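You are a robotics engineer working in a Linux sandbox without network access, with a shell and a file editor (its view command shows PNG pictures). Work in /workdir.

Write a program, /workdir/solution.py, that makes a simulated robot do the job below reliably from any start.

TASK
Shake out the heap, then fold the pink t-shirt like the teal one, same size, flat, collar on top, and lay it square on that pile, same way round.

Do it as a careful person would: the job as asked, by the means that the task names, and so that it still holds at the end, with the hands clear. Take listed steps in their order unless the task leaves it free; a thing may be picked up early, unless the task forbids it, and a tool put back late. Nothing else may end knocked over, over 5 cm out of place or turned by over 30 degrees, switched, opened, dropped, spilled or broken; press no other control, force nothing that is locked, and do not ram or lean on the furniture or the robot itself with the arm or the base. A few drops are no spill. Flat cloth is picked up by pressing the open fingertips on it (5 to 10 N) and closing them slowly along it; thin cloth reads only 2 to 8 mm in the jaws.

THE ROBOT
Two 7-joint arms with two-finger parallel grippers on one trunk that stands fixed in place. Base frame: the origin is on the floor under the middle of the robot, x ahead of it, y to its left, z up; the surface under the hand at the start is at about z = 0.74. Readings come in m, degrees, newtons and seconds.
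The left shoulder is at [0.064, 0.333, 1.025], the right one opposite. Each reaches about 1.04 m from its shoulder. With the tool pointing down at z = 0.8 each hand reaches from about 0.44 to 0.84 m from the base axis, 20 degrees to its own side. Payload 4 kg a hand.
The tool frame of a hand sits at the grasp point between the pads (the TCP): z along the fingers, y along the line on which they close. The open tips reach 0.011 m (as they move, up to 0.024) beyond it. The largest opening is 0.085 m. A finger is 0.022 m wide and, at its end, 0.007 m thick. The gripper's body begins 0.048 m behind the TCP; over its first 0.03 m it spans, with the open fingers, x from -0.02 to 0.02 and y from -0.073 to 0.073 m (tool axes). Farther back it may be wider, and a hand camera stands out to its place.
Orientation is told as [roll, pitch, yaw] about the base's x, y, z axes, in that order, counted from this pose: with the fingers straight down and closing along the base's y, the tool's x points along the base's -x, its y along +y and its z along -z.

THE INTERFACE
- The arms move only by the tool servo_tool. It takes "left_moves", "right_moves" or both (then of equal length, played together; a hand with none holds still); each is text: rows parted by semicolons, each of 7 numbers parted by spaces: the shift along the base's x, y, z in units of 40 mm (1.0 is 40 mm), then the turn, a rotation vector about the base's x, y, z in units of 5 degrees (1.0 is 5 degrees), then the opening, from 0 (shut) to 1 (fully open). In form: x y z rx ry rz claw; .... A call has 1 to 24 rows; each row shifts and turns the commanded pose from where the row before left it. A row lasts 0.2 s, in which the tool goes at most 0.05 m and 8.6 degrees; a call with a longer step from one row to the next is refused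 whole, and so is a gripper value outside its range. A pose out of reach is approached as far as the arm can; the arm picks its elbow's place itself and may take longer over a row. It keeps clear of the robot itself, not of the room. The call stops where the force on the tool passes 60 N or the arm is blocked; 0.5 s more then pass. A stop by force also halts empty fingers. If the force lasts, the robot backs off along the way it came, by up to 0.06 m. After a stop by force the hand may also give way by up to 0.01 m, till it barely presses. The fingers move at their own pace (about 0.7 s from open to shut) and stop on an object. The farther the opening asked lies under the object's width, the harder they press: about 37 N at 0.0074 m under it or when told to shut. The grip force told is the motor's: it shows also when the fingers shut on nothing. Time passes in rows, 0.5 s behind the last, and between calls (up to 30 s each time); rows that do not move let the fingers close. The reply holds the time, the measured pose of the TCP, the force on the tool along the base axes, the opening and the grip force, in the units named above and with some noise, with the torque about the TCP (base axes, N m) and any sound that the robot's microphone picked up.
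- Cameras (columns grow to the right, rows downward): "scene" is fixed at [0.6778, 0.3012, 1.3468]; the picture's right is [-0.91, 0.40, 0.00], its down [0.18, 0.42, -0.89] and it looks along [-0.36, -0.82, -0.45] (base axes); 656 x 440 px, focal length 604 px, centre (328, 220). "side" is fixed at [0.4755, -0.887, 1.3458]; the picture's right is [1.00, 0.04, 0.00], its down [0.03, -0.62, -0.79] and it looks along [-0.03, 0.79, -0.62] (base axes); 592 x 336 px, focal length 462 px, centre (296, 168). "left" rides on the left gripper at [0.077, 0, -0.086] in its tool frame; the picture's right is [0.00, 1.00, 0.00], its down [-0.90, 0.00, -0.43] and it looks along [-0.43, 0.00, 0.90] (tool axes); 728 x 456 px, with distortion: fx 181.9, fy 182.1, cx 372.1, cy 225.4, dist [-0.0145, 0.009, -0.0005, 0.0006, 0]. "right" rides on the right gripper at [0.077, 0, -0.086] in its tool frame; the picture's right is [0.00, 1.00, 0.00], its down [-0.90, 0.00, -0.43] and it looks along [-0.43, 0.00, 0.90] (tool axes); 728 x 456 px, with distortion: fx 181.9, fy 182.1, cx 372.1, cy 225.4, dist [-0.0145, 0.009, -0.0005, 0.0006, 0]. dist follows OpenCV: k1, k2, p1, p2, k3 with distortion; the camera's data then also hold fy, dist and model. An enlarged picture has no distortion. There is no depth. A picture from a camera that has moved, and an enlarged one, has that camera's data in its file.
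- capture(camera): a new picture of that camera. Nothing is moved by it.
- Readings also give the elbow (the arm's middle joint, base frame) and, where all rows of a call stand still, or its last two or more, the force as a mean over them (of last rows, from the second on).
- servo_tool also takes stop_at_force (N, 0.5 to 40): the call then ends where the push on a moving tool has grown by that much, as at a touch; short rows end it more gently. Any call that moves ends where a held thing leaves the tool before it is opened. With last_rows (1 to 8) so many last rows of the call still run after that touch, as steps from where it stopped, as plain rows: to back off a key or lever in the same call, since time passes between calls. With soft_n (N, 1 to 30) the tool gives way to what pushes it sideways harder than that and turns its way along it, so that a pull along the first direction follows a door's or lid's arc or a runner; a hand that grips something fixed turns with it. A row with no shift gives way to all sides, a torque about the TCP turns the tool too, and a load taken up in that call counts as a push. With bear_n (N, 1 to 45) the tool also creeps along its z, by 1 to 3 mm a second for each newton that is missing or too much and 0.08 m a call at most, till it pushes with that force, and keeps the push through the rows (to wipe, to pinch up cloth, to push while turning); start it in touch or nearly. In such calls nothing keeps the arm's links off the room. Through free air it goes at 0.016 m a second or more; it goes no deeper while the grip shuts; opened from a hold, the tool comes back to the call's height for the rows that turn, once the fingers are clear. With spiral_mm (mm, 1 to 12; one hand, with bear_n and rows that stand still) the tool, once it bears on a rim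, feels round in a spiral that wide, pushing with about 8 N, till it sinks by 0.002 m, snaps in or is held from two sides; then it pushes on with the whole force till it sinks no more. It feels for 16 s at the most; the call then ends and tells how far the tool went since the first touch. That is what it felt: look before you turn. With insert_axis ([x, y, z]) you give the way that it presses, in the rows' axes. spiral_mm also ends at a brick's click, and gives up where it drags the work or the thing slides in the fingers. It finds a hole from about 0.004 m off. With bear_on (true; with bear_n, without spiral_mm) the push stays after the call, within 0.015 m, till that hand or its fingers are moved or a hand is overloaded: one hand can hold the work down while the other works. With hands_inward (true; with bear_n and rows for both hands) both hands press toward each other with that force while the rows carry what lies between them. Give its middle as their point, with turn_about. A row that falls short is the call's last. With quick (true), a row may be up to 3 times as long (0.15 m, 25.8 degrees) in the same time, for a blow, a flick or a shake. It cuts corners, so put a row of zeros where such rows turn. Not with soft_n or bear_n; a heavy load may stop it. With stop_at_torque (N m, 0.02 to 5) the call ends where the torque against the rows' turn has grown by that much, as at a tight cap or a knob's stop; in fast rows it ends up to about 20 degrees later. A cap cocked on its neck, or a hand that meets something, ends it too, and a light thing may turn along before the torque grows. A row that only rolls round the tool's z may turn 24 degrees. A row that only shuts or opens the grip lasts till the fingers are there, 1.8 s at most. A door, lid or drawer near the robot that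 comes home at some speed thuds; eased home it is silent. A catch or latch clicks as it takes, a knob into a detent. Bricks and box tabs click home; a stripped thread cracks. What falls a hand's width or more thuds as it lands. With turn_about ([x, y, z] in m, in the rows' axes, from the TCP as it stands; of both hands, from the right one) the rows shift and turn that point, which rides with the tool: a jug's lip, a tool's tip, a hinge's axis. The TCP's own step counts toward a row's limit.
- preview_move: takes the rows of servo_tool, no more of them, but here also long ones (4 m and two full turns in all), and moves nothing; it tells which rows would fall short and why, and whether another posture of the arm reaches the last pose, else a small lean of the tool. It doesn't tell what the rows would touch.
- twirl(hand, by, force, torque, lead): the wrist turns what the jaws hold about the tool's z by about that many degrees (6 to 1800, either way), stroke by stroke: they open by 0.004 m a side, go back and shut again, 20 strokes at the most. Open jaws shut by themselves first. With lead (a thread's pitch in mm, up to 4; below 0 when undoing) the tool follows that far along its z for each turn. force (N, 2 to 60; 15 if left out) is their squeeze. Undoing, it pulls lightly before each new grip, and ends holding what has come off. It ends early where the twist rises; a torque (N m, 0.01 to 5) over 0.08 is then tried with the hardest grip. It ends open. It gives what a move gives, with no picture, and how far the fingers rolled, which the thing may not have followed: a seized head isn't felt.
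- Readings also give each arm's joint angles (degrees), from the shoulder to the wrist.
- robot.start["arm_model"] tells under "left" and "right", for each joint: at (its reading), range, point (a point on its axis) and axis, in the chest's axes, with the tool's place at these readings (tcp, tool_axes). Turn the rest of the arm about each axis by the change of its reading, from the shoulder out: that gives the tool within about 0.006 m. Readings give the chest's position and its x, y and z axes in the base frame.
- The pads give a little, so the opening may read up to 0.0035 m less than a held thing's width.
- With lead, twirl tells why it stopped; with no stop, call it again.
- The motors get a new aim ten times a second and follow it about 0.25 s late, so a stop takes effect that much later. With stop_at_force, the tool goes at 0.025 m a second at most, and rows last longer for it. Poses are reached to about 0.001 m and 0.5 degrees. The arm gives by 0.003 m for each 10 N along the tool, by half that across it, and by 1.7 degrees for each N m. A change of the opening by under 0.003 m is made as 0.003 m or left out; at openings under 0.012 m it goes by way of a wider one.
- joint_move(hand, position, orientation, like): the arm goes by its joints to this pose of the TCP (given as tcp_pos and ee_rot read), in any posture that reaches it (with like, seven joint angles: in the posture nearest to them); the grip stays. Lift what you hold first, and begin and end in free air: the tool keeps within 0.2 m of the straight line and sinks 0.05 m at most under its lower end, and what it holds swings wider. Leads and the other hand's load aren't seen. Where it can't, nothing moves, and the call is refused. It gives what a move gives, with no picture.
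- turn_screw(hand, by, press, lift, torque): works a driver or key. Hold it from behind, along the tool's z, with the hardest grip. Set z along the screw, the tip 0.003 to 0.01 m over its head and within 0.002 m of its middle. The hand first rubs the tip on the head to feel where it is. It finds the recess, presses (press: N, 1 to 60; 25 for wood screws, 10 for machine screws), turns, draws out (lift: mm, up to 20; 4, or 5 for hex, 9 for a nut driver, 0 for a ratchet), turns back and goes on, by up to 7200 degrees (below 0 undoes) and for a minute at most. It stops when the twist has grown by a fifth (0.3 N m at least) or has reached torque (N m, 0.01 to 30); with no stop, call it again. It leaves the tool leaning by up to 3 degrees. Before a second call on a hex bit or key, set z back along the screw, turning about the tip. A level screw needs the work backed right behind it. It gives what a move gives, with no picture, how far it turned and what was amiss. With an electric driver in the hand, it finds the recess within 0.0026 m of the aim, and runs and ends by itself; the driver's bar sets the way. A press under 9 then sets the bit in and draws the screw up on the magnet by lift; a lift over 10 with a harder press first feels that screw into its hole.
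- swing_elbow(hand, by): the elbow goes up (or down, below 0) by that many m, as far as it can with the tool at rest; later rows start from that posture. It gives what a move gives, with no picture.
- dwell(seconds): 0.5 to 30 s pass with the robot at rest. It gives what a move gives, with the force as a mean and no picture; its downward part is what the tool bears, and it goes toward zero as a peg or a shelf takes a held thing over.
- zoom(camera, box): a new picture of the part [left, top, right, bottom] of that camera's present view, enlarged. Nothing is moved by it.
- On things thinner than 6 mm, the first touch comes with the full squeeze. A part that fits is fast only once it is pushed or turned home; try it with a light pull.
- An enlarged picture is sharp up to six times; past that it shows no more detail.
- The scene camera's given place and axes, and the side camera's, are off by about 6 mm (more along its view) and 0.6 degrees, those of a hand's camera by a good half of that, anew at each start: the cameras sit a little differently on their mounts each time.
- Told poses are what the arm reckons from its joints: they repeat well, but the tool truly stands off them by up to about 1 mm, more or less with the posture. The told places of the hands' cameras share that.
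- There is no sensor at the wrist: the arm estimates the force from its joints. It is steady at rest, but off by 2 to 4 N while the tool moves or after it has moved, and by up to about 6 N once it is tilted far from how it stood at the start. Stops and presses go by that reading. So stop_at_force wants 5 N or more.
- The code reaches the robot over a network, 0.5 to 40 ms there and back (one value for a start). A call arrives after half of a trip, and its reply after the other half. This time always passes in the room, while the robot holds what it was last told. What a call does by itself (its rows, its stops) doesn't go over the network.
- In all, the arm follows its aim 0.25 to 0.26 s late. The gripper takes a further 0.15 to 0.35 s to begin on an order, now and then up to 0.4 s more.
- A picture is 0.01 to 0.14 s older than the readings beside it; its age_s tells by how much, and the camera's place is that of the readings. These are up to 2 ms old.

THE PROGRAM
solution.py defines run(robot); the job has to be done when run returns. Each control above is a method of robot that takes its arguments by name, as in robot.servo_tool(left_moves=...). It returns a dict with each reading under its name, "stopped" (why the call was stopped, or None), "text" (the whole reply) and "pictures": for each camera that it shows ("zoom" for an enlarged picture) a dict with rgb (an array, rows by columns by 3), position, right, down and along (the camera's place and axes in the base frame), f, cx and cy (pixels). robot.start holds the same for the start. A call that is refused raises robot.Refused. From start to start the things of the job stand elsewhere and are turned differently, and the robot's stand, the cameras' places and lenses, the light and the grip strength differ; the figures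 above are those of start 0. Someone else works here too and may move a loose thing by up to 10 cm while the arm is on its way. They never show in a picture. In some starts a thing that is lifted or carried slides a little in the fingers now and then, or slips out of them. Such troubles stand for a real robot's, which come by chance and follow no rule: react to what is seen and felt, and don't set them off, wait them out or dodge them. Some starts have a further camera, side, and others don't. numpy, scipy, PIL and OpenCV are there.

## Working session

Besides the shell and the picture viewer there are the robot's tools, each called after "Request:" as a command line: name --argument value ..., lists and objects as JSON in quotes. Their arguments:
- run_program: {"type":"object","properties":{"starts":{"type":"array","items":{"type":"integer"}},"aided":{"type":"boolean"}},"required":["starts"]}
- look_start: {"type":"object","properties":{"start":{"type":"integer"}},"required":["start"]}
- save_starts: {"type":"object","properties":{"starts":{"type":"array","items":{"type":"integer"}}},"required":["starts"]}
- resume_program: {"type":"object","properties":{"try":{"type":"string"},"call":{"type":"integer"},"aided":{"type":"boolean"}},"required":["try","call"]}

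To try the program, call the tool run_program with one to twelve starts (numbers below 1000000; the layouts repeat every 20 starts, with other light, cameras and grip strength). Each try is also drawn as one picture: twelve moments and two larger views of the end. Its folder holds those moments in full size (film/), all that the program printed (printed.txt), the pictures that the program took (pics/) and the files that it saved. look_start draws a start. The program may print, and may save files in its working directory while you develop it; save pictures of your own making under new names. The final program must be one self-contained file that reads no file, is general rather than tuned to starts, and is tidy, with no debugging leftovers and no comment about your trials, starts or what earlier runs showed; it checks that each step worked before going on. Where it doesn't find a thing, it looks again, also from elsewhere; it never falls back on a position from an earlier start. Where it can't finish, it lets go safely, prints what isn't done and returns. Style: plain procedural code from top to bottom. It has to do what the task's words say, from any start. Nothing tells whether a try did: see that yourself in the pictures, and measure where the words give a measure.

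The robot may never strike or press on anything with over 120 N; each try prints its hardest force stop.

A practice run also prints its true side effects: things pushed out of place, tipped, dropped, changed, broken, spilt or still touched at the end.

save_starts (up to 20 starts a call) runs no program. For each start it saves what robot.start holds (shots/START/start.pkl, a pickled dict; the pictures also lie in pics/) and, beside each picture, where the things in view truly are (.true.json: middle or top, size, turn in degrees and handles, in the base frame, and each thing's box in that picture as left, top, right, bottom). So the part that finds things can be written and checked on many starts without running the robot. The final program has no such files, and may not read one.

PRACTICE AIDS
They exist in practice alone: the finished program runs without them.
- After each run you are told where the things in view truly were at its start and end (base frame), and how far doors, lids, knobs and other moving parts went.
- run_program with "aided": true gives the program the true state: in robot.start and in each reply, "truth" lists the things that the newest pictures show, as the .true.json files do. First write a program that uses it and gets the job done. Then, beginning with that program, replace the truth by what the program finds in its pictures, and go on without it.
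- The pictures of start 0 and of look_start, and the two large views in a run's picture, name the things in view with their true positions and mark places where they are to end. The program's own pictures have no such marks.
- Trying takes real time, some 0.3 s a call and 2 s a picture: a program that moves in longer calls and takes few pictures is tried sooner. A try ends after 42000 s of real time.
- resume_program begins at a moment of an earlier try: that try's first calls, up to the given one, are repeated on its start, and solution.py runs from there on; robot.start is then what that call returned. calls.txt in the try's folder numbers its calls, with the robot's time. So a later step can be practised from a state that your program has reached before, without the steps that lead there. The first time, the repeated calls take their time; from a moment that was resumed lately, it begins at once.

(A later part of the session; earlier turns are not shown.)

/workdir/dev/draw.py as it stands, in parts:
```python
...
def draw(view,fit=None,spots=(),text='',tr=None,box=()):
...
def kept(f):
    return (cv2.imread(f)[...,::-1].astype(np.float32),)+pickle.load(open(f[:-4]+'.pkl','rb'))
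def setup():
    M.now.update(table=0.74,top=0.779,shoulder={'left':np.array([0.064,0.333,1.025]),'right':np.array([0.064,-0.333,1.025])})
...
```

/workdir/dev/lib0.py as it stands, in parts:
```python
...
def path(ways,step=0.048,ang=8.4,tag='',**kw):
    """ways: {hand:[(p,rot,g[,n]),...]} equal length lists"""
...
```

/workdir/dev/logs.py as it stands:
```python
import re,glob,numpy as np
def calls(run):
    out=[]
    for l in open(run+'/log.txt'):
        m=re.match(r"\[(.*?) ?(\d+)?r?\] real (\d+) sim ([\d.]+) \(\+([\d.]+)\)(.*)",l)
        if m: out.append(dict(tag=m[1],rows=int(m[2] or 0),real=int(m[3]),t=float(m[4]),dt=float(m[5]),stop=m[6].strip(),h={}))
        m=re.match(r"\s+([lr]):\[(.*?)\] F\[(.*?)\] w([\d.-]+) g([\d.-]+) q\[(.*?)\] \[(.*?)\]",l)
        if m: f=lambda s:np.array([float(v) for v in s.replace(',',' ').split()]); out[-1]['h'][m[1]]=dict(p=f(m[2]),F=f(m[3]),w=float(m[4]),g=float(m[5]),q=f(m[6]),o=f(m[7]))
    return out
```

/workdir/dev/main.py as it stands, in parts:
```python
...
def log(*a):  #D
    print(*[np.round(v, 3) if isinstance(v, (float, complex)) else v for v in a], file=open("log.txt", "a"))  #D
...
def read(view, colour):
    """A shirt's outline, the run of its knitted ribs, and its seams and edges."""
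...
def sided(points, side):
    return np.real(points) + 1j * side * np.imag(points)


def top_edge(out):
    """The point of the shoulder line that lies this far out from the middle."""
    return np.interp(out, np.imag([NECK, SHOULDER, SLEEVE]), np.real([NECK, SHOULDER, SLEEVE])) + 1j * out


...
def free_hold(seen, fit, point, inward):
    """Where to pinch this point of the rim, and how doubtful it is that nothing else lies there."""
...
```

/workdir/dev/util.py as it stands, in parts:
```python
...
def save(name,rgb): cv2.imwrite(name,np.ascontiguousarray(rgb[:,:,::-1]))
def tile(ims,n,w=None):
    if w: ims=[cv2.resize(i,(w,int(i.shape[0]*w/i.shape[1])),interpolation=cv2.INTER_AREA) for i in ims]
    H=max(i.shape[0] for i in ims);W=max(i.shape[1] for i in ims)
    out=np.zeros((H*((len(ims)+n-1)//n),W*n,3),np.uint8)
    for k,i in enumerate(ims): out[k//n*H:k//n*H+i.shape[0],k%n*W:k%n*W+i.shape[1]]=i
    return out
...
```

View /workdir/view/a.png

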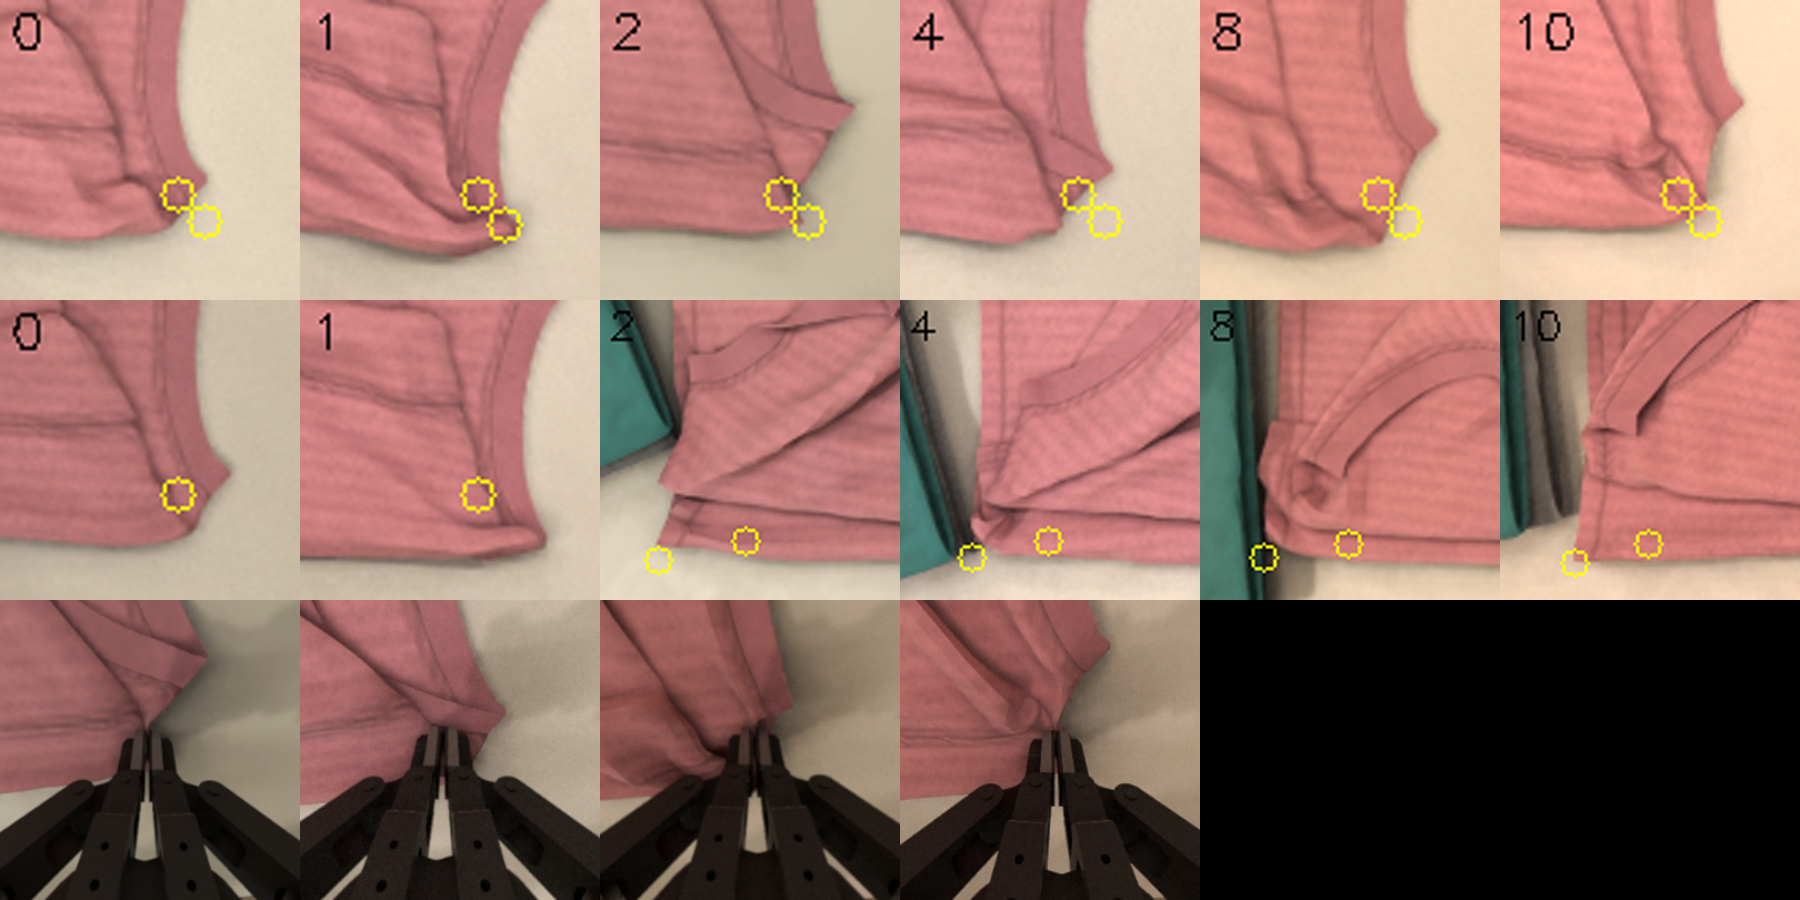

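```bash
cd /workdir; cat > /tmp/a.py <<'E'
import sys,glob,re,ast; sys.path.insert(0,'/workdir/dev')
import logs,numpy as np,draw,main as M
draw.setup()
for k in range(12):
    L=[l for l in open(f'runs/009_start{k}/log.txt') if l.startswith('  pile')]
    l=L[1]; m=complex(l.split()[1]); t=ast.literal_eval(l[l.index('{'):])
    print(k,'pile err',np.round((m-complex(*t['centre'][:2]))*1000),round(float(l.split()[2])-t['yaw']-90,1),l.split()[3:6])
for k in (2,4,8,10):
    C=logs.calls(f'runs/009_start{k}'); i=[j for j,c in enumerate(C) if c['tag']=='carry'][0]
    print(k,[(c['tag'],[(h,v['w'],v['g']) for h,v in c['h'].items()]) for c in C[i:] if c['tag'] in('shut','turn','lift again')])
for f in ['2/v05_tip','2/v06_tip','4/v05_tip','8/v07_tip','3/v05_tip']:
    v,fit,spots,tr,cr=draw.kept(f'runs/009_start{f}.png'); seen=M.read(v,M.is_pink)
    print(f,round(fit['score'],2))
    for side in (1,-1):
        print('  hem',[(np.round(a,2),round(float(d),1)) for a,d in [M.free_hold(seen,fit,M.sided(1j*o,side),M.sided(i,side)) for o,i in((0.247,1-1j),(0.19,1),(0.14,1))]])
        print('  top',[(np.round(a,2),round(float(d),1)) for a,d in [M.free_hold(seen,fit,M.sided(M.top_edge(o),side),-1) for o in(0.14,0.185,0.24,0.3)]])
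E
python3 /tmp/a.py 2>&1 | sed 's/np.complex128//g'; cat dev/mock.py | head -170
```

```text
0 pile err (1-7j) 0.6 ['0.362', '0.286', '-0.21']
1 pile err (-8-4j) 0.3 ['0.355', '0.279', '-0.218']
2 pile err 0j 0.1 ['0.362', '0.285', '-0.31']
3 pile err (-2-2j) 1.1 ['0.366', '0.288', '-0.212']
4 pile err -3j 0.2 ['0.359', '0.283', '-0.284']
5 pile err (-5+0j) 0.9 ['0.361', '0.285', '-0.2']
6 pile err (-2-1j) 2.0 ['0.356', '0.28', '-0.2']
7 pile err (-5-5j) 0.8 ['0.36', '0.283', '-0.258']
8 pile err -8j -0.4 ['0.367', '0.289', '-0.248']
9 pile err (-6+2j) 0.3 ['0.361', '0.285', '-0.242']
10 pile err (4+2j) 0.7 ['0.359', '0.284', '-0.206']
11 pile err (1-7j) 0.9 ['0.359', '0.282', '-0.262']
2 [('shut', [('l', 0.004, 43.7), ('r', 0.0059, 17.0)]), ('turn', [('l', 0.0036, 43.5), ('r', 0.004, 43.2)]), ('shut', [('l', 0.0036, 43.9), ('r', 0.0059, 34.6)]), ('lift again', [('l', 0.0033, 43.9), ('r', 0.0056, 32.7)])]
4 [('shut', [('l', 0.0048, 29.2), ('r', 0.0068, 15.8)]), ('turn', [('l', 0.0044, 28.6), ('r', 0.0052, 28.9)]), ('shut', [('l', 0.0075, 7.7), ('r', 0.0092, 27.5)]), ('lift again', [('l', 0.0064, 4.6), ('r', 0.0075, 21.8)])]
8 [('shut', [('l', 0.0044, 37.3), ('r', 0.004, 37.2)]), ('turn', [('l', 0.004, 37.0), ('r', 0.0032, 36.5)]), ('shut', [('l', 0.008, 31.0), ('r', 0.0065, 29.5)]), ('lift again', [('l', 0.0072, 28.5), ('r', 0.0051, 24.5)]), ('shut', [('l', 0.0068, 20.9), ('r', 0.0065, 14.8)]), ('lift again', [('l', 0.0051, 37.2), ('r', 0.0047, 36.8)])]
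10 [('shut', [('l', 0.004, 23.8), ('r', 0.0068, 8.2)]), ('turn', [('l', 0.004, 23.6), ('r', 0.0048, 4.5)]), ('shut', [('l', 0.004, 23.7), ('r', 0.0032, 24.0)]), ('lift again', [('l', 0.0036, 23.4), ('r', 0.0029, 24.0)]), ('shut', [('l', 0.0052, 15.6), ('r', 0.0064, 24.2)]), ('lift again', [('l', 0.0048, 15.0), ('r', 0.0048, 22.4)])]
2/v05_tip 1.35
  hem [((0.25-0.63j), 11.8), ((0.42-0.55j), 9.9), ((0.42-0.55j), 9.1)]
  top [((0.43-0.95j), 1.4), ((0.48-0.95j), 3.2), ((0.53-0.96j), 3.9), ((0.6-0.97j), 4.8)]
  hem [((0.7-0.34j), 0.1), ((0.68-0.38j), 0.3), ((0.64-0.41j), 5.9)]
  top [((0.27-0.76j), 0.3), ((0.26-0.71j), 0.2), ((0.25-0.64j), 0.2), ((0.25-0.58j), 0.1)]
2/v06_tip 1.77
  hem [((0.39-0.51j), 8.6), ((0.41-0.49j), 8.5), ((0.45-0.45j), 8.5)]
  top [((0.48-0.95j), 0.1), ((0.52-0.97j), 0.3), ((0.58-0.99j), 0.2), ((0.65-1j), 0.2)]
  hem [((0.69-0.33j), 3.0), ((0.69-0.33j), 1.7), ((0.69-0.33j), 0.8)]
  top [((0.28-0.75j), 0.1), ((0.27-0.7j), 0.2), ((0.27-0.65j), 1.0), ((0.28-0.59j), 2.0)]
4/v05_tip 1.22
  hem [((0.35-0.55j), 6.0), ((0.34-0.52j), 6.9), ((0.34-0.48j), 8.1)]
  top [((0.5-0.8j), 1.0), ((0.54-0.82j), 0.1), ((0.59-0.85j), 0.2), ((0.64-0.89j), 1.1)]
  hem [((0.62-0.27j), 4.8), ((0.59-0.28j), 3.8), ((0.56-0.28j), 2.6)]
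  top [((0.35-0.56j), 4.2), ((0.34-0.51j), 0.2), ((0.34-0.45j), 0.1), ((0.34-0.38j), 0.2)]
8/v07_tip 1.02
  hem [((0.38-0.46j), 7.6), ((0.49-0.34j), 8.8), ((0.52-0.36j), 2.9)]
  top [((0.64-0.85j), 1.9), ((0.69-0.86j), 5.8), ((0.69-0.9j), 1.8), ((0.7-0.9j), 1.3)]
  hem [((0.66-0.23j), 4.6), ((0.67-0.24j), 3.8), ((0.67-0.24j), 2.1)]
  top [((0.43-0.66j), 1.1), ((0.41-0.62j), 0.0), ((0.4-0.56j), 0.3), ((0.38-0.5j), 0.7)]
3/v05_tip 0.73
  hem [((0.65-0.83j), 3.1), ((0.65-0.82j), 1.7), ((0.65-0.83j), 0.1)]
  top [((0.54-0.24j), 4.7), ((0.49-0.26j), 4.9), ((0.44-0.3j), 0.1), ((0.39-0.34j), 0.1)]
  hem [((0.6-0.72j), 3.5), ((0.62-0.74j), 7.1), ((0.64-0.78j), 5.8)]
  top [((0.67-0.22j), 1.4), ((0.66-0.21j), 6.1), ((0.59-0.21j), 5.0), ((0.53-0.24j), 4.8)]
"""Offline stand-in: arm kinematics, a crude one-layer cloth and a splat renderer."""
import sys,os,pickle,numpy as np,cv2,importlib.util,time
from scipy.spatial.transform import Rotation as Rot
from scipy.spatial import cKDTree
from scipy.ndimage import map_coordinates, distance_transform_edt
sys.path.insert(0,'/workdir/dev')
import kin,json,glob
import main as M
S=0.022
class Cloth:
    def __init__(s,pile):
        s.pile=pile
        v,u=np.meshgrid(np.arange(0,0.70,S),np.arange(-17,18)*S,indexing='ij'); z=v+1j*u
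        s.inside=M.at(M.WHOLE,z+M.SHEET)>-0.012; s.idx=np.cumsum(s.inside).reshape(z.shape)-1
        s.near=distance_transform_edt(~s.inside,return_indices=True)[1]; s.z=z
        s.uv=z[s.inside]; n=len(s.uv); s.sets=[]
        for (a,b),k in (((1,0),1),((0,1),1),((1,1),.15),((1,-1),.15),((2,0),.02),((0,2),.02)):
            I,J=np.nonzero(s.inside); ok=(I+a<z.shape[0])&(J+b<z.shape[1])&(J+b>=0); I,J=I[ok],J[ok]; ok=s.inside[I+a,J+b]; I,J=I[ok],J[ok]
            for par in (0,1):
                m=((I//a if a else J//b)%2)==par
                s.sets.append((s.idx[I[m],J[m]],s.idx[I[m]+a,J[m]+b],S*np.hypot(a,b),k))
        s.x=np.zeros((n,3)); s.v=np.zeros((n,3)); s.stamp=np.zeros(n); s.t=0; s.held={}
        v,u=np.meshgrid(np.arange(0,0.68,0.0014),np.arange(-.37,.37,0.0014),indexing='ij'); d=v+1j*u; dep=M.at(M.WHOLE,d+M.SHEET); s.d=d[dep>0]; dep=dep[dep>0]
        sh=1+0.035*np.cos(2*np.pi*s.d.imag/0.0127); sh*=1-0.15*np.exp(-((s.d.real-0.015)/0.0015)**2); sh*=1-0.3*(dep<0.002)
        s.shade=[sh*(1-0.2*np.exp(-((0.657-k+8*s.d.imag**2*(k>.05)-s.d.real)/0.002)**2)*(abs(s.d.imag)<0.09)) for k in (0.075,0.022)]
    def floor(s,x):
        l=(x[:,0]+1j*x[:,1]-s.pile[0])/s.pile[1]
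        return 0.742+0.039*np.clip(np.minimum(.186-abs(l.real),.143-abs(l.imag))/0.01+0.5,0,1)
    def step(s,dt,pins):
        s.t+=dt; s.v[:,2]-=9.8*dt; s.v*=1-2.5*dt; p=s.x+s.v*dt; w=np.ones(len(p))
        for i,q in pins: p[i]=q; w[i]=0
        fl=s.floor(s.x); lam=np.zeros(len(p)); ft=np.zeros((len(p),2))
        for it in range(3):
            for a,b,L,k in s.sets:
                d=p[b]-p[a]; l=np.sqrt((d*d).sum(1))+1e-9; c=(l-L)/l*k*np.where(l<L,0.3,1)/(w[a]+w[b]+1e-9); d*=c[:,None]
                p[a]+=d*w[a,None]; p[b]-=d*w[b,None]
            pen=np.maximum(fl-p[:,2],0)*w; p[:,2]+=np.minimum(pen,0.003); lam+=np.minimum(pen,9.8*dt*dt*3)
            want=ft+(s.x-p)[:,:2]; l=np.linalg.norm(want,axis=1)+1e-12; new=want*np.minimum(1,0.7*lam/l)[:,None]; p[:,:2]+=(new-ft)*w[:,None]; ft=new
        s.v=(p-s.x)/dt; s.x=p; s.stamp=np.where(p[:,2]>fl+0.012,s.t,s.stamp)
    def dense(s):
        G=s.x[s.idx[tuple(s.near)]]; ij=[s.d.real/S,s.d.imag/S+17]
        du=np.gradient(G,axis=0),np.gradient(G,axis=1); N=np.cross(*du); N/=np.linalg.norm(N,axis=2,keepdims=True)+1e-9
        f=lambda A:map_coordinates(A,ij,order=1,mode='nearest')
        return np.stack([f(G[...,k]) for k in range(3)],1),np.stack([f(N[...,k]) for k in range(3)],1),f(s.stamp[s.idx[tuple(s.near)]])
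def segdist(a,b,c,d):
    t=np.linspace(0,1,12)[:,None]; return np.linalg.norm((a+t*(b-a))[:,None]-(c+t*(d-c)),axis=2).min()
class Mock:
    class Refused(Exception): pass
    def __init__(s,k,mode):
        s.start=pickle.load(open(f'/workdir/shots/{k}/start.pkl','rb')); s.st=dict(s.start)
        for f in glob.glob(f'/workdir/shots/{k}/pics/*.true.json'):
            t=json.load(open(f)); t=t['things'] if isinstance(t,dict) else t
            for x in t:
                if 'teal' in x['name']: pile=(complex(*x['centre'][:2]),np.exp(1j*np.radians(x['yaw']+90)))
        print('pile',pile); s.c=c=Cloth(pile); rng=np.random.default_rng(k)
        if mode=='heap': z=0.56-0.43j+(c.uv-.34)*np.exp(6j*rng.random())*.3; c.x=np.c_[z.real,z.imag,0.78+0.03*np.sin(c.uv.real*30)*np.cos(c.uv.imag*25)]
        else:
            ax=1j if 'L' in mode else -1j; z=0.44-0.60j+(c.uv-.34)*ax; over=z.real<0.25; z=np.where(over,0.5-z.real+1j*z.imag,z); c.x=np.c_[z.real,z.imag,np.full(len(z),.742)]; c.stamp=-1.*over
        for _ in range(150): c.step(0.005,[])
        s.p={h:np.array(s.start[h+'_tcp_pos']) for h in('left','right')}; s.R={h:Rot.identity() for h in s.p}; s.q={h:np.array(s.start[h+'_joint angles']) for h in s.p}; s.g={h:1 for h in s.p}; s.t=0; s.n=0; s.film=[]; s.F=0; s.awake=0
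    def rep(s,stopped=None):
        r={'stopped':stopped,'text':'','time':s.t,'truth':[],'pictures':{}}; F={h:np.zeros(3) for h in s.p}
        if len(s.c.held)==2:
            a,b=[s.c.uv[s.c.held[h][0]] for h in s.p]; d=s.p['left']-s.p['right']; d=s.tip('left')-s.tip('right'); e=max(0,np.linalg.norm(d)-abs(a.mean()-b.mean()))*120; F['right']=d/np.linalg.norm(d)*e; F['left']=-F['right']
        for h in s.p:
            r.update({h+'_tcp_pos':s.p[h].round(4),h+'_ee_rot':s.R[h].as_euler('xyz',degrees=True).round(2).tolist(),h+'_ft_force':F[h].round(1),h+'_grip_width':.005 if h in s.c.held else s.g[h]*.085,h+'_gripper_force':0,h+'_joint angles':s.q[h].tolist()})
        return r
    def tip(s,h): return s.p[h]+s.R[h].apply([0,0,-0.02])
    def solve(s,h):
        R=s.R[h].as_matrix()@kin.R0; q=s.q[h].astype(float).copy(); rg=np.array(s.st['arm_model'][h]['range'])
        for _ in range(60):
            t,r,P,A=kin.fk(h,q,s.st); e=np.r_[s.p[h]-t,0.3*Rot.from_matrix(R@r.T).as_rotvec()]
            if np.linalg.norm(e)<3e-4: break
            J=np.r_[np.cross(A,t-P).T,0.3*A.T]; dq=np.degrees(J.T@np.linalg.solve(J@J.T+1e-3*np.eye(6),e)); q=np.clip(q+dq*min(1,5/abs(dq).max()),rg[:,0]+2,rg[:,1]-2)
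        dq=abs(q-s.q[h]).max(); s.q[h]=q
        if np.linalg.norm(e)>2e-3 or (np.minimum(q-rg[:,0],rg[:,1]-q)<2.5).any(): s.warn(f'IK {h} {np.linalg.norm(e):.3f} {s.p[h].round(2)} {q.round()}')
        if q[1]<3: s.warn(f'UPR {h} {s.p[h].round(2)} {q.round()}')
        return dq
    def warn(s,m):
        if m[:7] not in s.warned: print(f'  t={s.t:.0f}',m); M_log('   WARN',m)
        s.warned.add(m[:7])
    def links(s,h):
        t,r,P,A=kin.fk(h,s.q[h],s.st); cam=t+r@[.077,0,-.086]
        return [(P[1],P[3],.055),(P[3],P[5],.05),(P[5],t-r[:,2]*.09,.045),(t-r[:,2]*.07-r[:,1]*.04,t-r[:,2]*.07+r[:,1]*.04,.025),(cam,cam,.02),(t-r[:,2]*.05,t,.02)]
    def joint_move(s,hand,position,orientation,like=None):
        s.warned=set(); s.p[hand]=np.array(position); s.R[hand]=Rot.from_euler('xyz',orientation,degrees=True)
        if like: s.q[hand]=np.array(like)
        s.solve(hand); s.t+=2; return s.rep()
    def sim(s,T,old):
        c=s.c
        if not c.held and s.awake<=0: return
        s.awake=0.6 if c.held else s.awake-T; n=int(T/0.004)
        for k in range(n):
            f=(k+1)/n; c.step(0.004,[(i,(1-f)*(old[h][0]+old[h][1].apply(o))+f*(s.p[h]+s.R[h].apply(o))) for h,(i,o) in c.held.items()])
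    def servo_tool(s,left_moves=None,right_moves=None,quick=False,stop_at_force=None,**kw):
        s.warned=set(); Ms={h:np.array([[float(v) for v in r.split()] for r in m.split(';')]) for h,m in(('left',left_moves),('right',right_moves)) if m}; c=s.c
        for i in range(len(next(iter(Ms.values())))):
            dq=0; old={h:(s.p[h],s.R[h]) for h in s.p}
            for h,m in Ms.items():
                assert len(m)<=24 and np.linalg.norm(m[i,:3])*.04<=(.15 if quick else .05) and np.linalg.norm(m[i,3:6])*5<=(25.8 if quick else 8.6) and 0<=m[i,6]<=1
                if m[i,6]==0 and s.g[h]>0:
                    tp=s.tip(h); l=s.R[h].inv().apply(c.x-tp); k=np.nonzero((abs(l[:,0])<0.016)&(abs(l[:,1])<s.g[h]*.0425)&(abs(l[:,2])<0.05))[0]
                    if len(k): c.held[h]=(k,l[k]*[1,.3,.3]+[0,0,-.02]-l[k].mean(0)*[0,0,.3])
                elif m[i,6]>0: c.held.pop(h,None)
                s.p[h]=s.p[h]+m[i,:3]*.04; s.R[h]=Rot.from_rotvec(m[i,3:6]*5,degrees=True)*s.R[h]; s.g[h]=m[i,6]; dq=max(dq,s.solve(h))
                if stop_at_force and s.p[h][2]-0.024<c.floor(s.p[h][None])[0]-0.001: return s.rep('force')
            L={h:s.links(h) for h in s.p}; gap,ia,ib=min((segdist(a[0],a[1],b[0],b[1])-a[2]-b[2],ia,ib) for ia,a in enumerate(L['left']) for ib,b in enumerate(L['right']))
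            if gap<0.035: s.warn(f'GAP {gap:.3f} {ia}{ib} {s.p["left"].round(2)} {s.p["right"].round(2)}')
            for h in Ms:
                for a,b,r in L[h]:
                    for q in (a,b,(a+b)/2):
                        if q[0]+r>0.655 and q[2]+r>1.41: s.warn(f'SHELF {h} {q.round(2)}')
                        if q[0]>0.19 and r!=.02 and q[2]-r<c.floor(q[None])[0]: s.warn(f'LOW {h} {q.round(3)}')
            T=max(.2,dq/60); s.t+=T; s.sim(T,old)
            if c.held and i%4==3: s.shot()
        s.t+=.5; s.sim(.5,{h:(s.p[h],s.R[h]) for h in s.p})
        if s.awake>0: s.shot()
        return s.rep()
    def shot(s):
        if s.n<int(os.environ.get('FROM',0)): return
        e=np.array([1.15,0.15,1.45]); a=np.array([.5,-.35,.9])-e; a/=np.linalg.norm(a); r=np.cross(a,[0,0,1]); r/=np.linalg.norm(r)
        im=s.render(dict(position=e,along=a,right=r,down=np.cross(a,r),f=200,cx=130,cy=100),(200,260),True); cv2.putText(im,f'{s.t:.0f}',(2,12),0,.4,(0,0,0)); s.film.append(im)
    def render(s,c,shape,arms=False):
        k=min(1,330/c['f']); c=dict(c); c.update({n:c[n]*k for n in('f','fy','cx','cy') if n in c}); H,W=int(shape[0]*k),int(shape[1]*k)
        im=np.full((H,W,3),170,np.uint8); m,ax=s.c.pile; rim=M.dots(list(m+ax*np.array([.186+.143j,.186-.143j,-.186-.143j,-.186+.143j,.186+.143j])))[0]
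        uv=M.project(c,np.c_[rim.real,rim.imag,np.full(len(rim),.779)]); uv=uv[(uv!=-9).all(1)]
        if len(uv)>2: cv2.fillPoly(im,[np.round(np.clip(uv,-3e3,3e3)*16).astype(np.int32)],(50,110,115),shift=4)
        P,N,st=s.c.dense(); uv=np.round(M.project(c,P)).astype(int); front=((c['position']-P)*N).sum(1)>0
        col=(np.where(front,*s.c.shade)*(0.6+0.4*abs(N[:,2])))[:,None]*np.where((front|(not arms))[:,None],[190,100,105],[120,100,190])
        o=np.argsort(np.round(P[:,2]/0.01)*1e3+st); o=o[((uv[o]>=0)&(uv[o]<[W,H])).all(1)]; im[uv[o,1],uv[o,0]]=col[o]
        if arms:
            for h in s.p:
                for a,b,r in s.links(h): cv2.line(im,*[tuple(int(v) for v in M.project(c,q)) for q in(a,b)],(30,30,30),1)
        return cv2.resize(im,shape[::-1]) if k<1 else im
    def dwell(s,seconds): s.t+=seconds+.5; s.sim(.5,{h:(s.p[h],s.R[h]) for h in s.p}); return s.rep()
    def cam(s,camera):
        c=dict(s.start['pictures'][camera])
        if camera in s.p:
            R=s.R[camera].as_matrix()@kin.R0
            c.update(position=s.p[camera]+R@[.077,0,-.086],right=R@[0,1,0],down=R@[-.9027,0,-.4303],along=R@[-.4303,0,.9027])
        return c
    def out(s,c,name):
        c['rgb']=s.render(c,c['rgb'].shape[:2]); s.n+=1; cv2.imwrite(f'pics/{s.n:03d}_{name}.png',c['rgb'][...,::-1]); r=s.rep(); r['pictures']={name:c}; return r
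    def capture(s,camera): return s.out(s.cam(camera),camera)
    def zoom(s,camera,box):
        c=s.cam(camera); k=min(728/(box[2]-box[0]),456/(box[3]-box[1])); c.pop('fy',None); c['dist']=None
        c.update(f=c['f']*k,cx=(c['cx']-box[0])*k,cy=(c['cy']-box[1])*k,rgb=np.zeros((int((box[3]-box[1])*k),int((box[2]-box[0])*k),3))); return s.out(c,'zoom')
M_log=M.log
if __name__=='__main__':
    k=int(sys.argv[1]); mode=sys.argv[2]; d=f'/tmp/mock/{mode}_start{k}'; os.system(f'rm -rf {d}; mkdir -p {d}/pics'); os.chdir(d)
    r=Mock(k,mode)
    if mode!='heap':
        def shake():
            M.now['crease']=(0.25-0.3j,1+0j); seen=M.look_at_shirt(); fit=M.fit_shirt(seen,M.now['crease']); print(fit['score'],M.lies_flat(seen,fit),M.neckline(seen,fit['origin']+fit['axis']*M.NAPE,fit['axis'])); return seen,fit
        M.shake_out=shake
    calls=[]
    for name in ('servo_tool','joint_move'):
        def wrap(f,name):
            def g(**kw):
                out=f(**kw); calls.append((name,kw,{h:(r.p[h].copy(),r.R[h]) for h in r.p})); return out
            return g
        setattr(r,name,wrap(getattr(r,name),name))
    t=time.time(); M.run(r); pickle.dump(calls,open('calls.pkl','wb')); print('T',r.t,'real',time.time()-t)
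    import util; f=r.film[-int(os.environ.get('LAST',48)):]; util.save(f'{d}/film.png',util.tile(f,8))
```

```bash
cd /workdir; for k in 0 1 3 5; do echo S$k; grep -B4 -A3 -m2 "SHORT.*\(arm\|row\).*\(meet\|short\)" runs/009_start$k/log.txt | cut -c1-260 | head -14; done; grep -B22 -A8 "TROUBLE" runs/009_start5/log.txt | grep -v pic | cut -c1-200
```

```text
S0
  kept 05_side area 0.218 {'name': 'pink t-shirt', 'centre': [0.507, -0.553, 0.748], 'corners': [[0.289, -0.286, 0.751], [0.273, -0.774, 0.75], [0.679, -0.868, 0.745], [0.682, -0.21, 0.746]], 'top_z': 0.777, 'own_corners': [[0.397, -0.305, 0.742], [0.319, -0.7
[over 6r] real 16 sim 154.8 (+3.6)  
     l:[0.5636, -0.2587, 0.8931] F[2.8, 1.1, 0.4] w0.0468 g0.1 q[52, 61, -19, 42, 42, 64, -66] [-7. 30. -0.] 
     r:[0.3002, -0.334, 0.8962] F[-3.0, 1.7, -0.2] w0.0468 g0.1 q[-35, 33, -50, 114, 20, 72, -24] [  4. -30.  -0.]
     SHORT 0.111 ['left hand out of reach, approached as far as the arm can: row 5 (row 5: the arm would meet the other arm; short by 0.044 m and 3.0 degrees)', 'right hand out of reach, approached as far as the arm can: row 5 (row 5: the arm would meet the ot
TROUBLE a hand fell short
[clear 2r] real 4 sim 156.3 (+1.5)  
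     l:[0.5635, -0.2564, 1.0435] F[1.6, 1.1, 1.3] w0.068 g0.0 q[52, 52, -20, 36, 40, 72, -60] [-8. 32. -5.]
S1
   pic 084_right.png side held {'own_corners': [[0.351, -0.795, 0.742], [0.356, -0.335, 0.742], [0.677, -0.213, 0.751], [0.683, -0.866, 0.748]], 'lies_open': 0.64, 'neck': [0.565, -0.531, 0.746]}
[lift 8r] real 83 sim 143.6 (+1.7)  
     l:[0.6715, -0.2072, 0.8132] F[-2.2, 1.9, -1.0] w0.0032 g29.5 q[47, 71, -14, 38, 47, 57, -69] [-75.  55.   0.] 
     r:[0.3353, -0.3217, 0.878] F[-1.7, -2.3, -1.0] w0.0036 g28.6 q[-25, 41, -49, 107, 27, 77, -21] [-74.  32.   2.]
     SHORT 0.628 ['left hand out of reach, approached as far as the arm can: row 2 (row 2: the arm would meet the other arm; short by 0.047 m and 0.0 degrees)']
TROUBLE a hand fell short
[put down 8r] real 90 sim 145.9 (+2.3)  
     l:[0.4166, -0.294, 0.8387] F[-0.3, -0.9, 0.1] w0.0032 g28.5 q[45, 62, -39, 56, 41, 58, -20] [-61.  15.   0.] 
S3
  kept 07_side area 0.221 {'name': 'pink t-shirt', 'centre': [0.547, -0.549, 0.746], 'corners': [[0.268, -0.33, 0.744], [0.3, -0.811, 0.747], [0.727, -0.895, 0.753], [0.663, -0.195, 0.747]], 'top_z': 0.774, 'own_corners': [[0.363, -0.803, 0.742], [0.316, -0.33
[over 6r] real 19 sim 252.2 (+5.3)  
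     l:[0.6218, -0.271, 0.8603] F[0.2, 0.7, -0.6] w0.0468 g0.0 q[45, 72, -45, 36, 76, 67, -72] [-7. 35. -0.] 
     r:[0.2843, -0.3577, 0.8763] F[-2.2, 0.0, -0.8] w0.0468 g0.1 q[-34, 38, -49, 116, 26, 73, -21] [ 10. -33.   0.]
     SHORT 0.088 ['right hand out of reach, approached as far as the arm can: row 5 (row 5: the arm would meet the other arm; short by 0.02 m and 2.0 degrees)']
TROUBLE a hand fell short
[clear 2r] real 3 sim 253.4 (+1.2)  
     l:[0.6217, -0.271, 0.8603] F[0.7, 0.7, -0.4] w0.0576 g0.0 q[46, 72, -45, 36, 76, 67, -73] [-10.  39.  -5.]
     SHORT 0.149 ['left hand out of reach, approached as far as the arm can: row 1 (row 1: the arm would meet the other arm; short by 0.074 m and 3.0 degrees)']
Traceback (most recent call last):
  File "solution.py", line 743, in shake_out
    crease = lay_by_side(pair, 0.25, False)
S5
     r:[0.6126, -0.9902, 0.7836] F[0.8, 1.0, 1.5] w0.0017 g40.6 q[-56, 74, -24, 36, 35, 42, -19] [-54.  32.  -0.]
TROUBLE the cloth is not in the fingers
[empty 2r] real 43 sim 150.2 (+1.2)  
     l:[0.265, -0.5097, 0.7862] F[1.0, -0.7, 2.7] w0.034 g0.0 q[74, 75, -27, 37, 54, 44, -47] [-59.  36.  -0.]
     SHORT 0.043 ['left hand out of reach, approached as far as the arm can: row 1 (row 1: the arm would meet the other arm; short by 0.019 m and 0.0 degrees)']
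Traceback (most recent call last):
  File "solution.py", line 743, in shake_out
    crease = lay_by_side(pair, 0.25, False)
[ 1r] real 3 sim 138.9 (+1.3)  
     r:[0.4181, -0.62, 1.2397] F[0.6, -0.1, 1.4] w0.0853 g0.1 q[-63, 28, -52, 42, 22, 113, 25] [0. 5. 0.]
  fit {'score': np.float64(1.6784679931729305), 'origin': np.complex128(0.802126292155305-0.8379752277486751j), 'axis': np.complex128(-0.6626252093589634+0.7489511545634933j), 'crease': (np.complex128
  front 1.0
  flat [0.005 0.954 0.969 0.913] -0.175
  side holds 0.974 {'left': ((0.26570809119591854-0.5093482056954006j), np.complex128(0.6040279329608939+0.185j)), 'right': ((0.6111686174605311-0.9879938214118416j), (0.016+0.23099999999999998j))}
  kept 05_side area 0.245 {'name': 'pink t-shirt', 'centre': [0.518, -0.584, 0.746], 'corners': [[0.236, -0.73, 0.76], [0.625, -1.021, 0.755], [0.713, -0.224, 0.747], [0.405, -0.288, 0.748]], 'top_z':
[over 7r] real 22 sim 142.8 (+3.9)  
     l:[0.2631, -0.5038, 0.7747] F[1.2, 0.5, 0.2] w0.0473 g0.0 q[74, 76, -26, 37, 52, 44, -45] [-59.  35.  -0.] 
     r:[0.6083, -0.9836, 0.7729] F[1.2, 1.0, -2.6] w0.0462 g0.2 q[-56, 76, -25, 35, 35, 44, -18] [-54.  31.   0.]
     SHORT 0.017 []
[down 2r] real 27 sim 144.4 (+1.6)  
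     l:[0.2653, -0.5091, 0.7747] F[0.1, 0.4, 2.7] w0.0473 g0.0 q[74, 76, -27, 37, 54, 43, -47] [-59.  34.   0.] 
     r:[0.6123, -0.9902, 0.778] F[0.4, 1.5, 1.6] w0.0462 g0.0 q[-56, 75, -24, 36, 35, 41, -19] [-54.  31.   0.]
     SHORT 0.017 []
[shut 8r] real 115 sim 148.1 (+3.7)  
     l:[0.2651, -0.5102, 0.7797] F[-0.6, 0.6, 2.6] w0.0 g28.8 q[74, 76, -27, 37, 54, 43, -47] [-58.  35.  -0.] 
     r:[0.6126, -0.9902, 0.7825] F[0.5, 1.0, 1.8] w0.0017 g40.9 q[-56, 75, -24, 36, 35, 41, -19] [-54.  32.  -0.]
[shut on 2r] real 32 sim 149.0 (+0.9)  
     l:[0.2649, -0.5103, 0.7807] F[-0.3, 0.0, 2.1] w0.0 g28.8 q[74, 76, -27, 37, 54, 43, -47] [-58.  35.  -0.] 
     r:[0.6126, -0.9902, 0.7836] F[0.8, 1.0, 1.5] w0.0017 g40.6 q[-56, 74, -24, 36, 35, 42, -19] [-54.  32.  -0.]
TROUBLE the cloth is not in the fingers
[empty 2r] real 43 sim 150.2 (+1.2)  
     l:[0.265, -0.5097, 0.7862] F[1.0, -0.7, 2.7] w0.034 g0.0 q[74, 75, -27, 37, 54, 44, -47] [-59.  36.  -0.]
     SHORT 0.043 ['left hand out of reach, approached as far as the arm can: row 1 (row 1: the arm would meet the other arm; short by 0.019 m and 0.0 degrees)']
Traceback (most recent call last):
  File "solution.py", line 743, in shake_out
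    crease = lay_by_side(pair, 0.25, False)
  File "solution.py", line 706, in lay_by_side
    pinch({h: (spot, degrees(line) if exact else heading_along(h, spot, line), 0) for h, (spot, _) in holds_.items()}, 0.45 if exact else 0.55)
```

```bash
cd /workdir; cat > /tmp/a.py <<'E'
import sys,glob; sys.path.insert(0,'/workdir/dev')
import draw,util,cv2,numpy as np
ims=[]
for k in (0,8,10):
  for tag in ('fold_side','half'):
    f=glob.glob(f'runs/009_start{k}/v*_{tag}.png')[0]
    v,fit,spots,tr,cr=draw.kept(f)
    print(k,tag,np.round(tr['own_corners'],3).tolist(),tr['neck'],np.round(spots,3))
    x0=0.17 if tag!='half' else 0.33
    ims.append(cv2.resize(draw.draw(v*1.25,fit,spots,str(k),tr,(x0,x0+0.58,-0.96,-0.16)),None,fx=1.6,fy=1.6,interpolation=cv2.INTER_CUBIC))
util.save('view/a.png',util.tile(ims[0::2]+ims[1::2],3))
E
python3 /tmp/a.py
```

```text
0 fold_side [[0.643, -0.193, 0.755], [0.202, -0.176, 0.753], [0.32, -0.683, 0.748], [0.548, -0.725, 0.741]] [0.394, -0.835, 0.742] [0.549-0.211j 0.53 -0.813j]
0 half [[0.486, -0.191, 0.75], [0.747, -0.207, 0.748], [0.814, -0.723, 0.741], [0.605, -0.745, 0.745]] [0.505, -0.856, 0.742] [0.394-0.2j   0.395-0.872j 0.411-0.856j 0.41 -0.201j]
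8 fold_side [[0.637, -0.226, 0.742], [0.208, -0.292, 0.752], [0.338, -0.703, 0.741], [0.57, -0.707, 0.741]] [0.403, -0.86, 0.742] [0.555-0.251j 0.57 -0.84j ]
8 half [[0.471, -0.23, 0.746], [0.756, -0.221, 0.742], [0.741, -0.773, 0.741], [0.582, -0.794, 0.745]] [0.543, -0.889, 0.742] [0.407-0.226j 0.414-0.89j  0.429-0.874j 0.423-0.227j]
10 fold_side [[0.634, -0.216, 0.742], [0.235, -0.213, 0.752], [0.388, -0.739, 0.746], [0.527, -0.755, 0.741]] [0.39, -0.878, 0.743] [0.565-0.225j 0.545-0.844j]
10 half [[0.459, -0.206, 0.746], [0.73, -0.208, 0.742], [0.806, -0.701, 0.741], [0.583, -0.759, 0.754]] [0.545, -0.86, 0.742] [0.405-0.192j 0.399-0.86j  0.415-0.844j 0.421-0.18j ]
```

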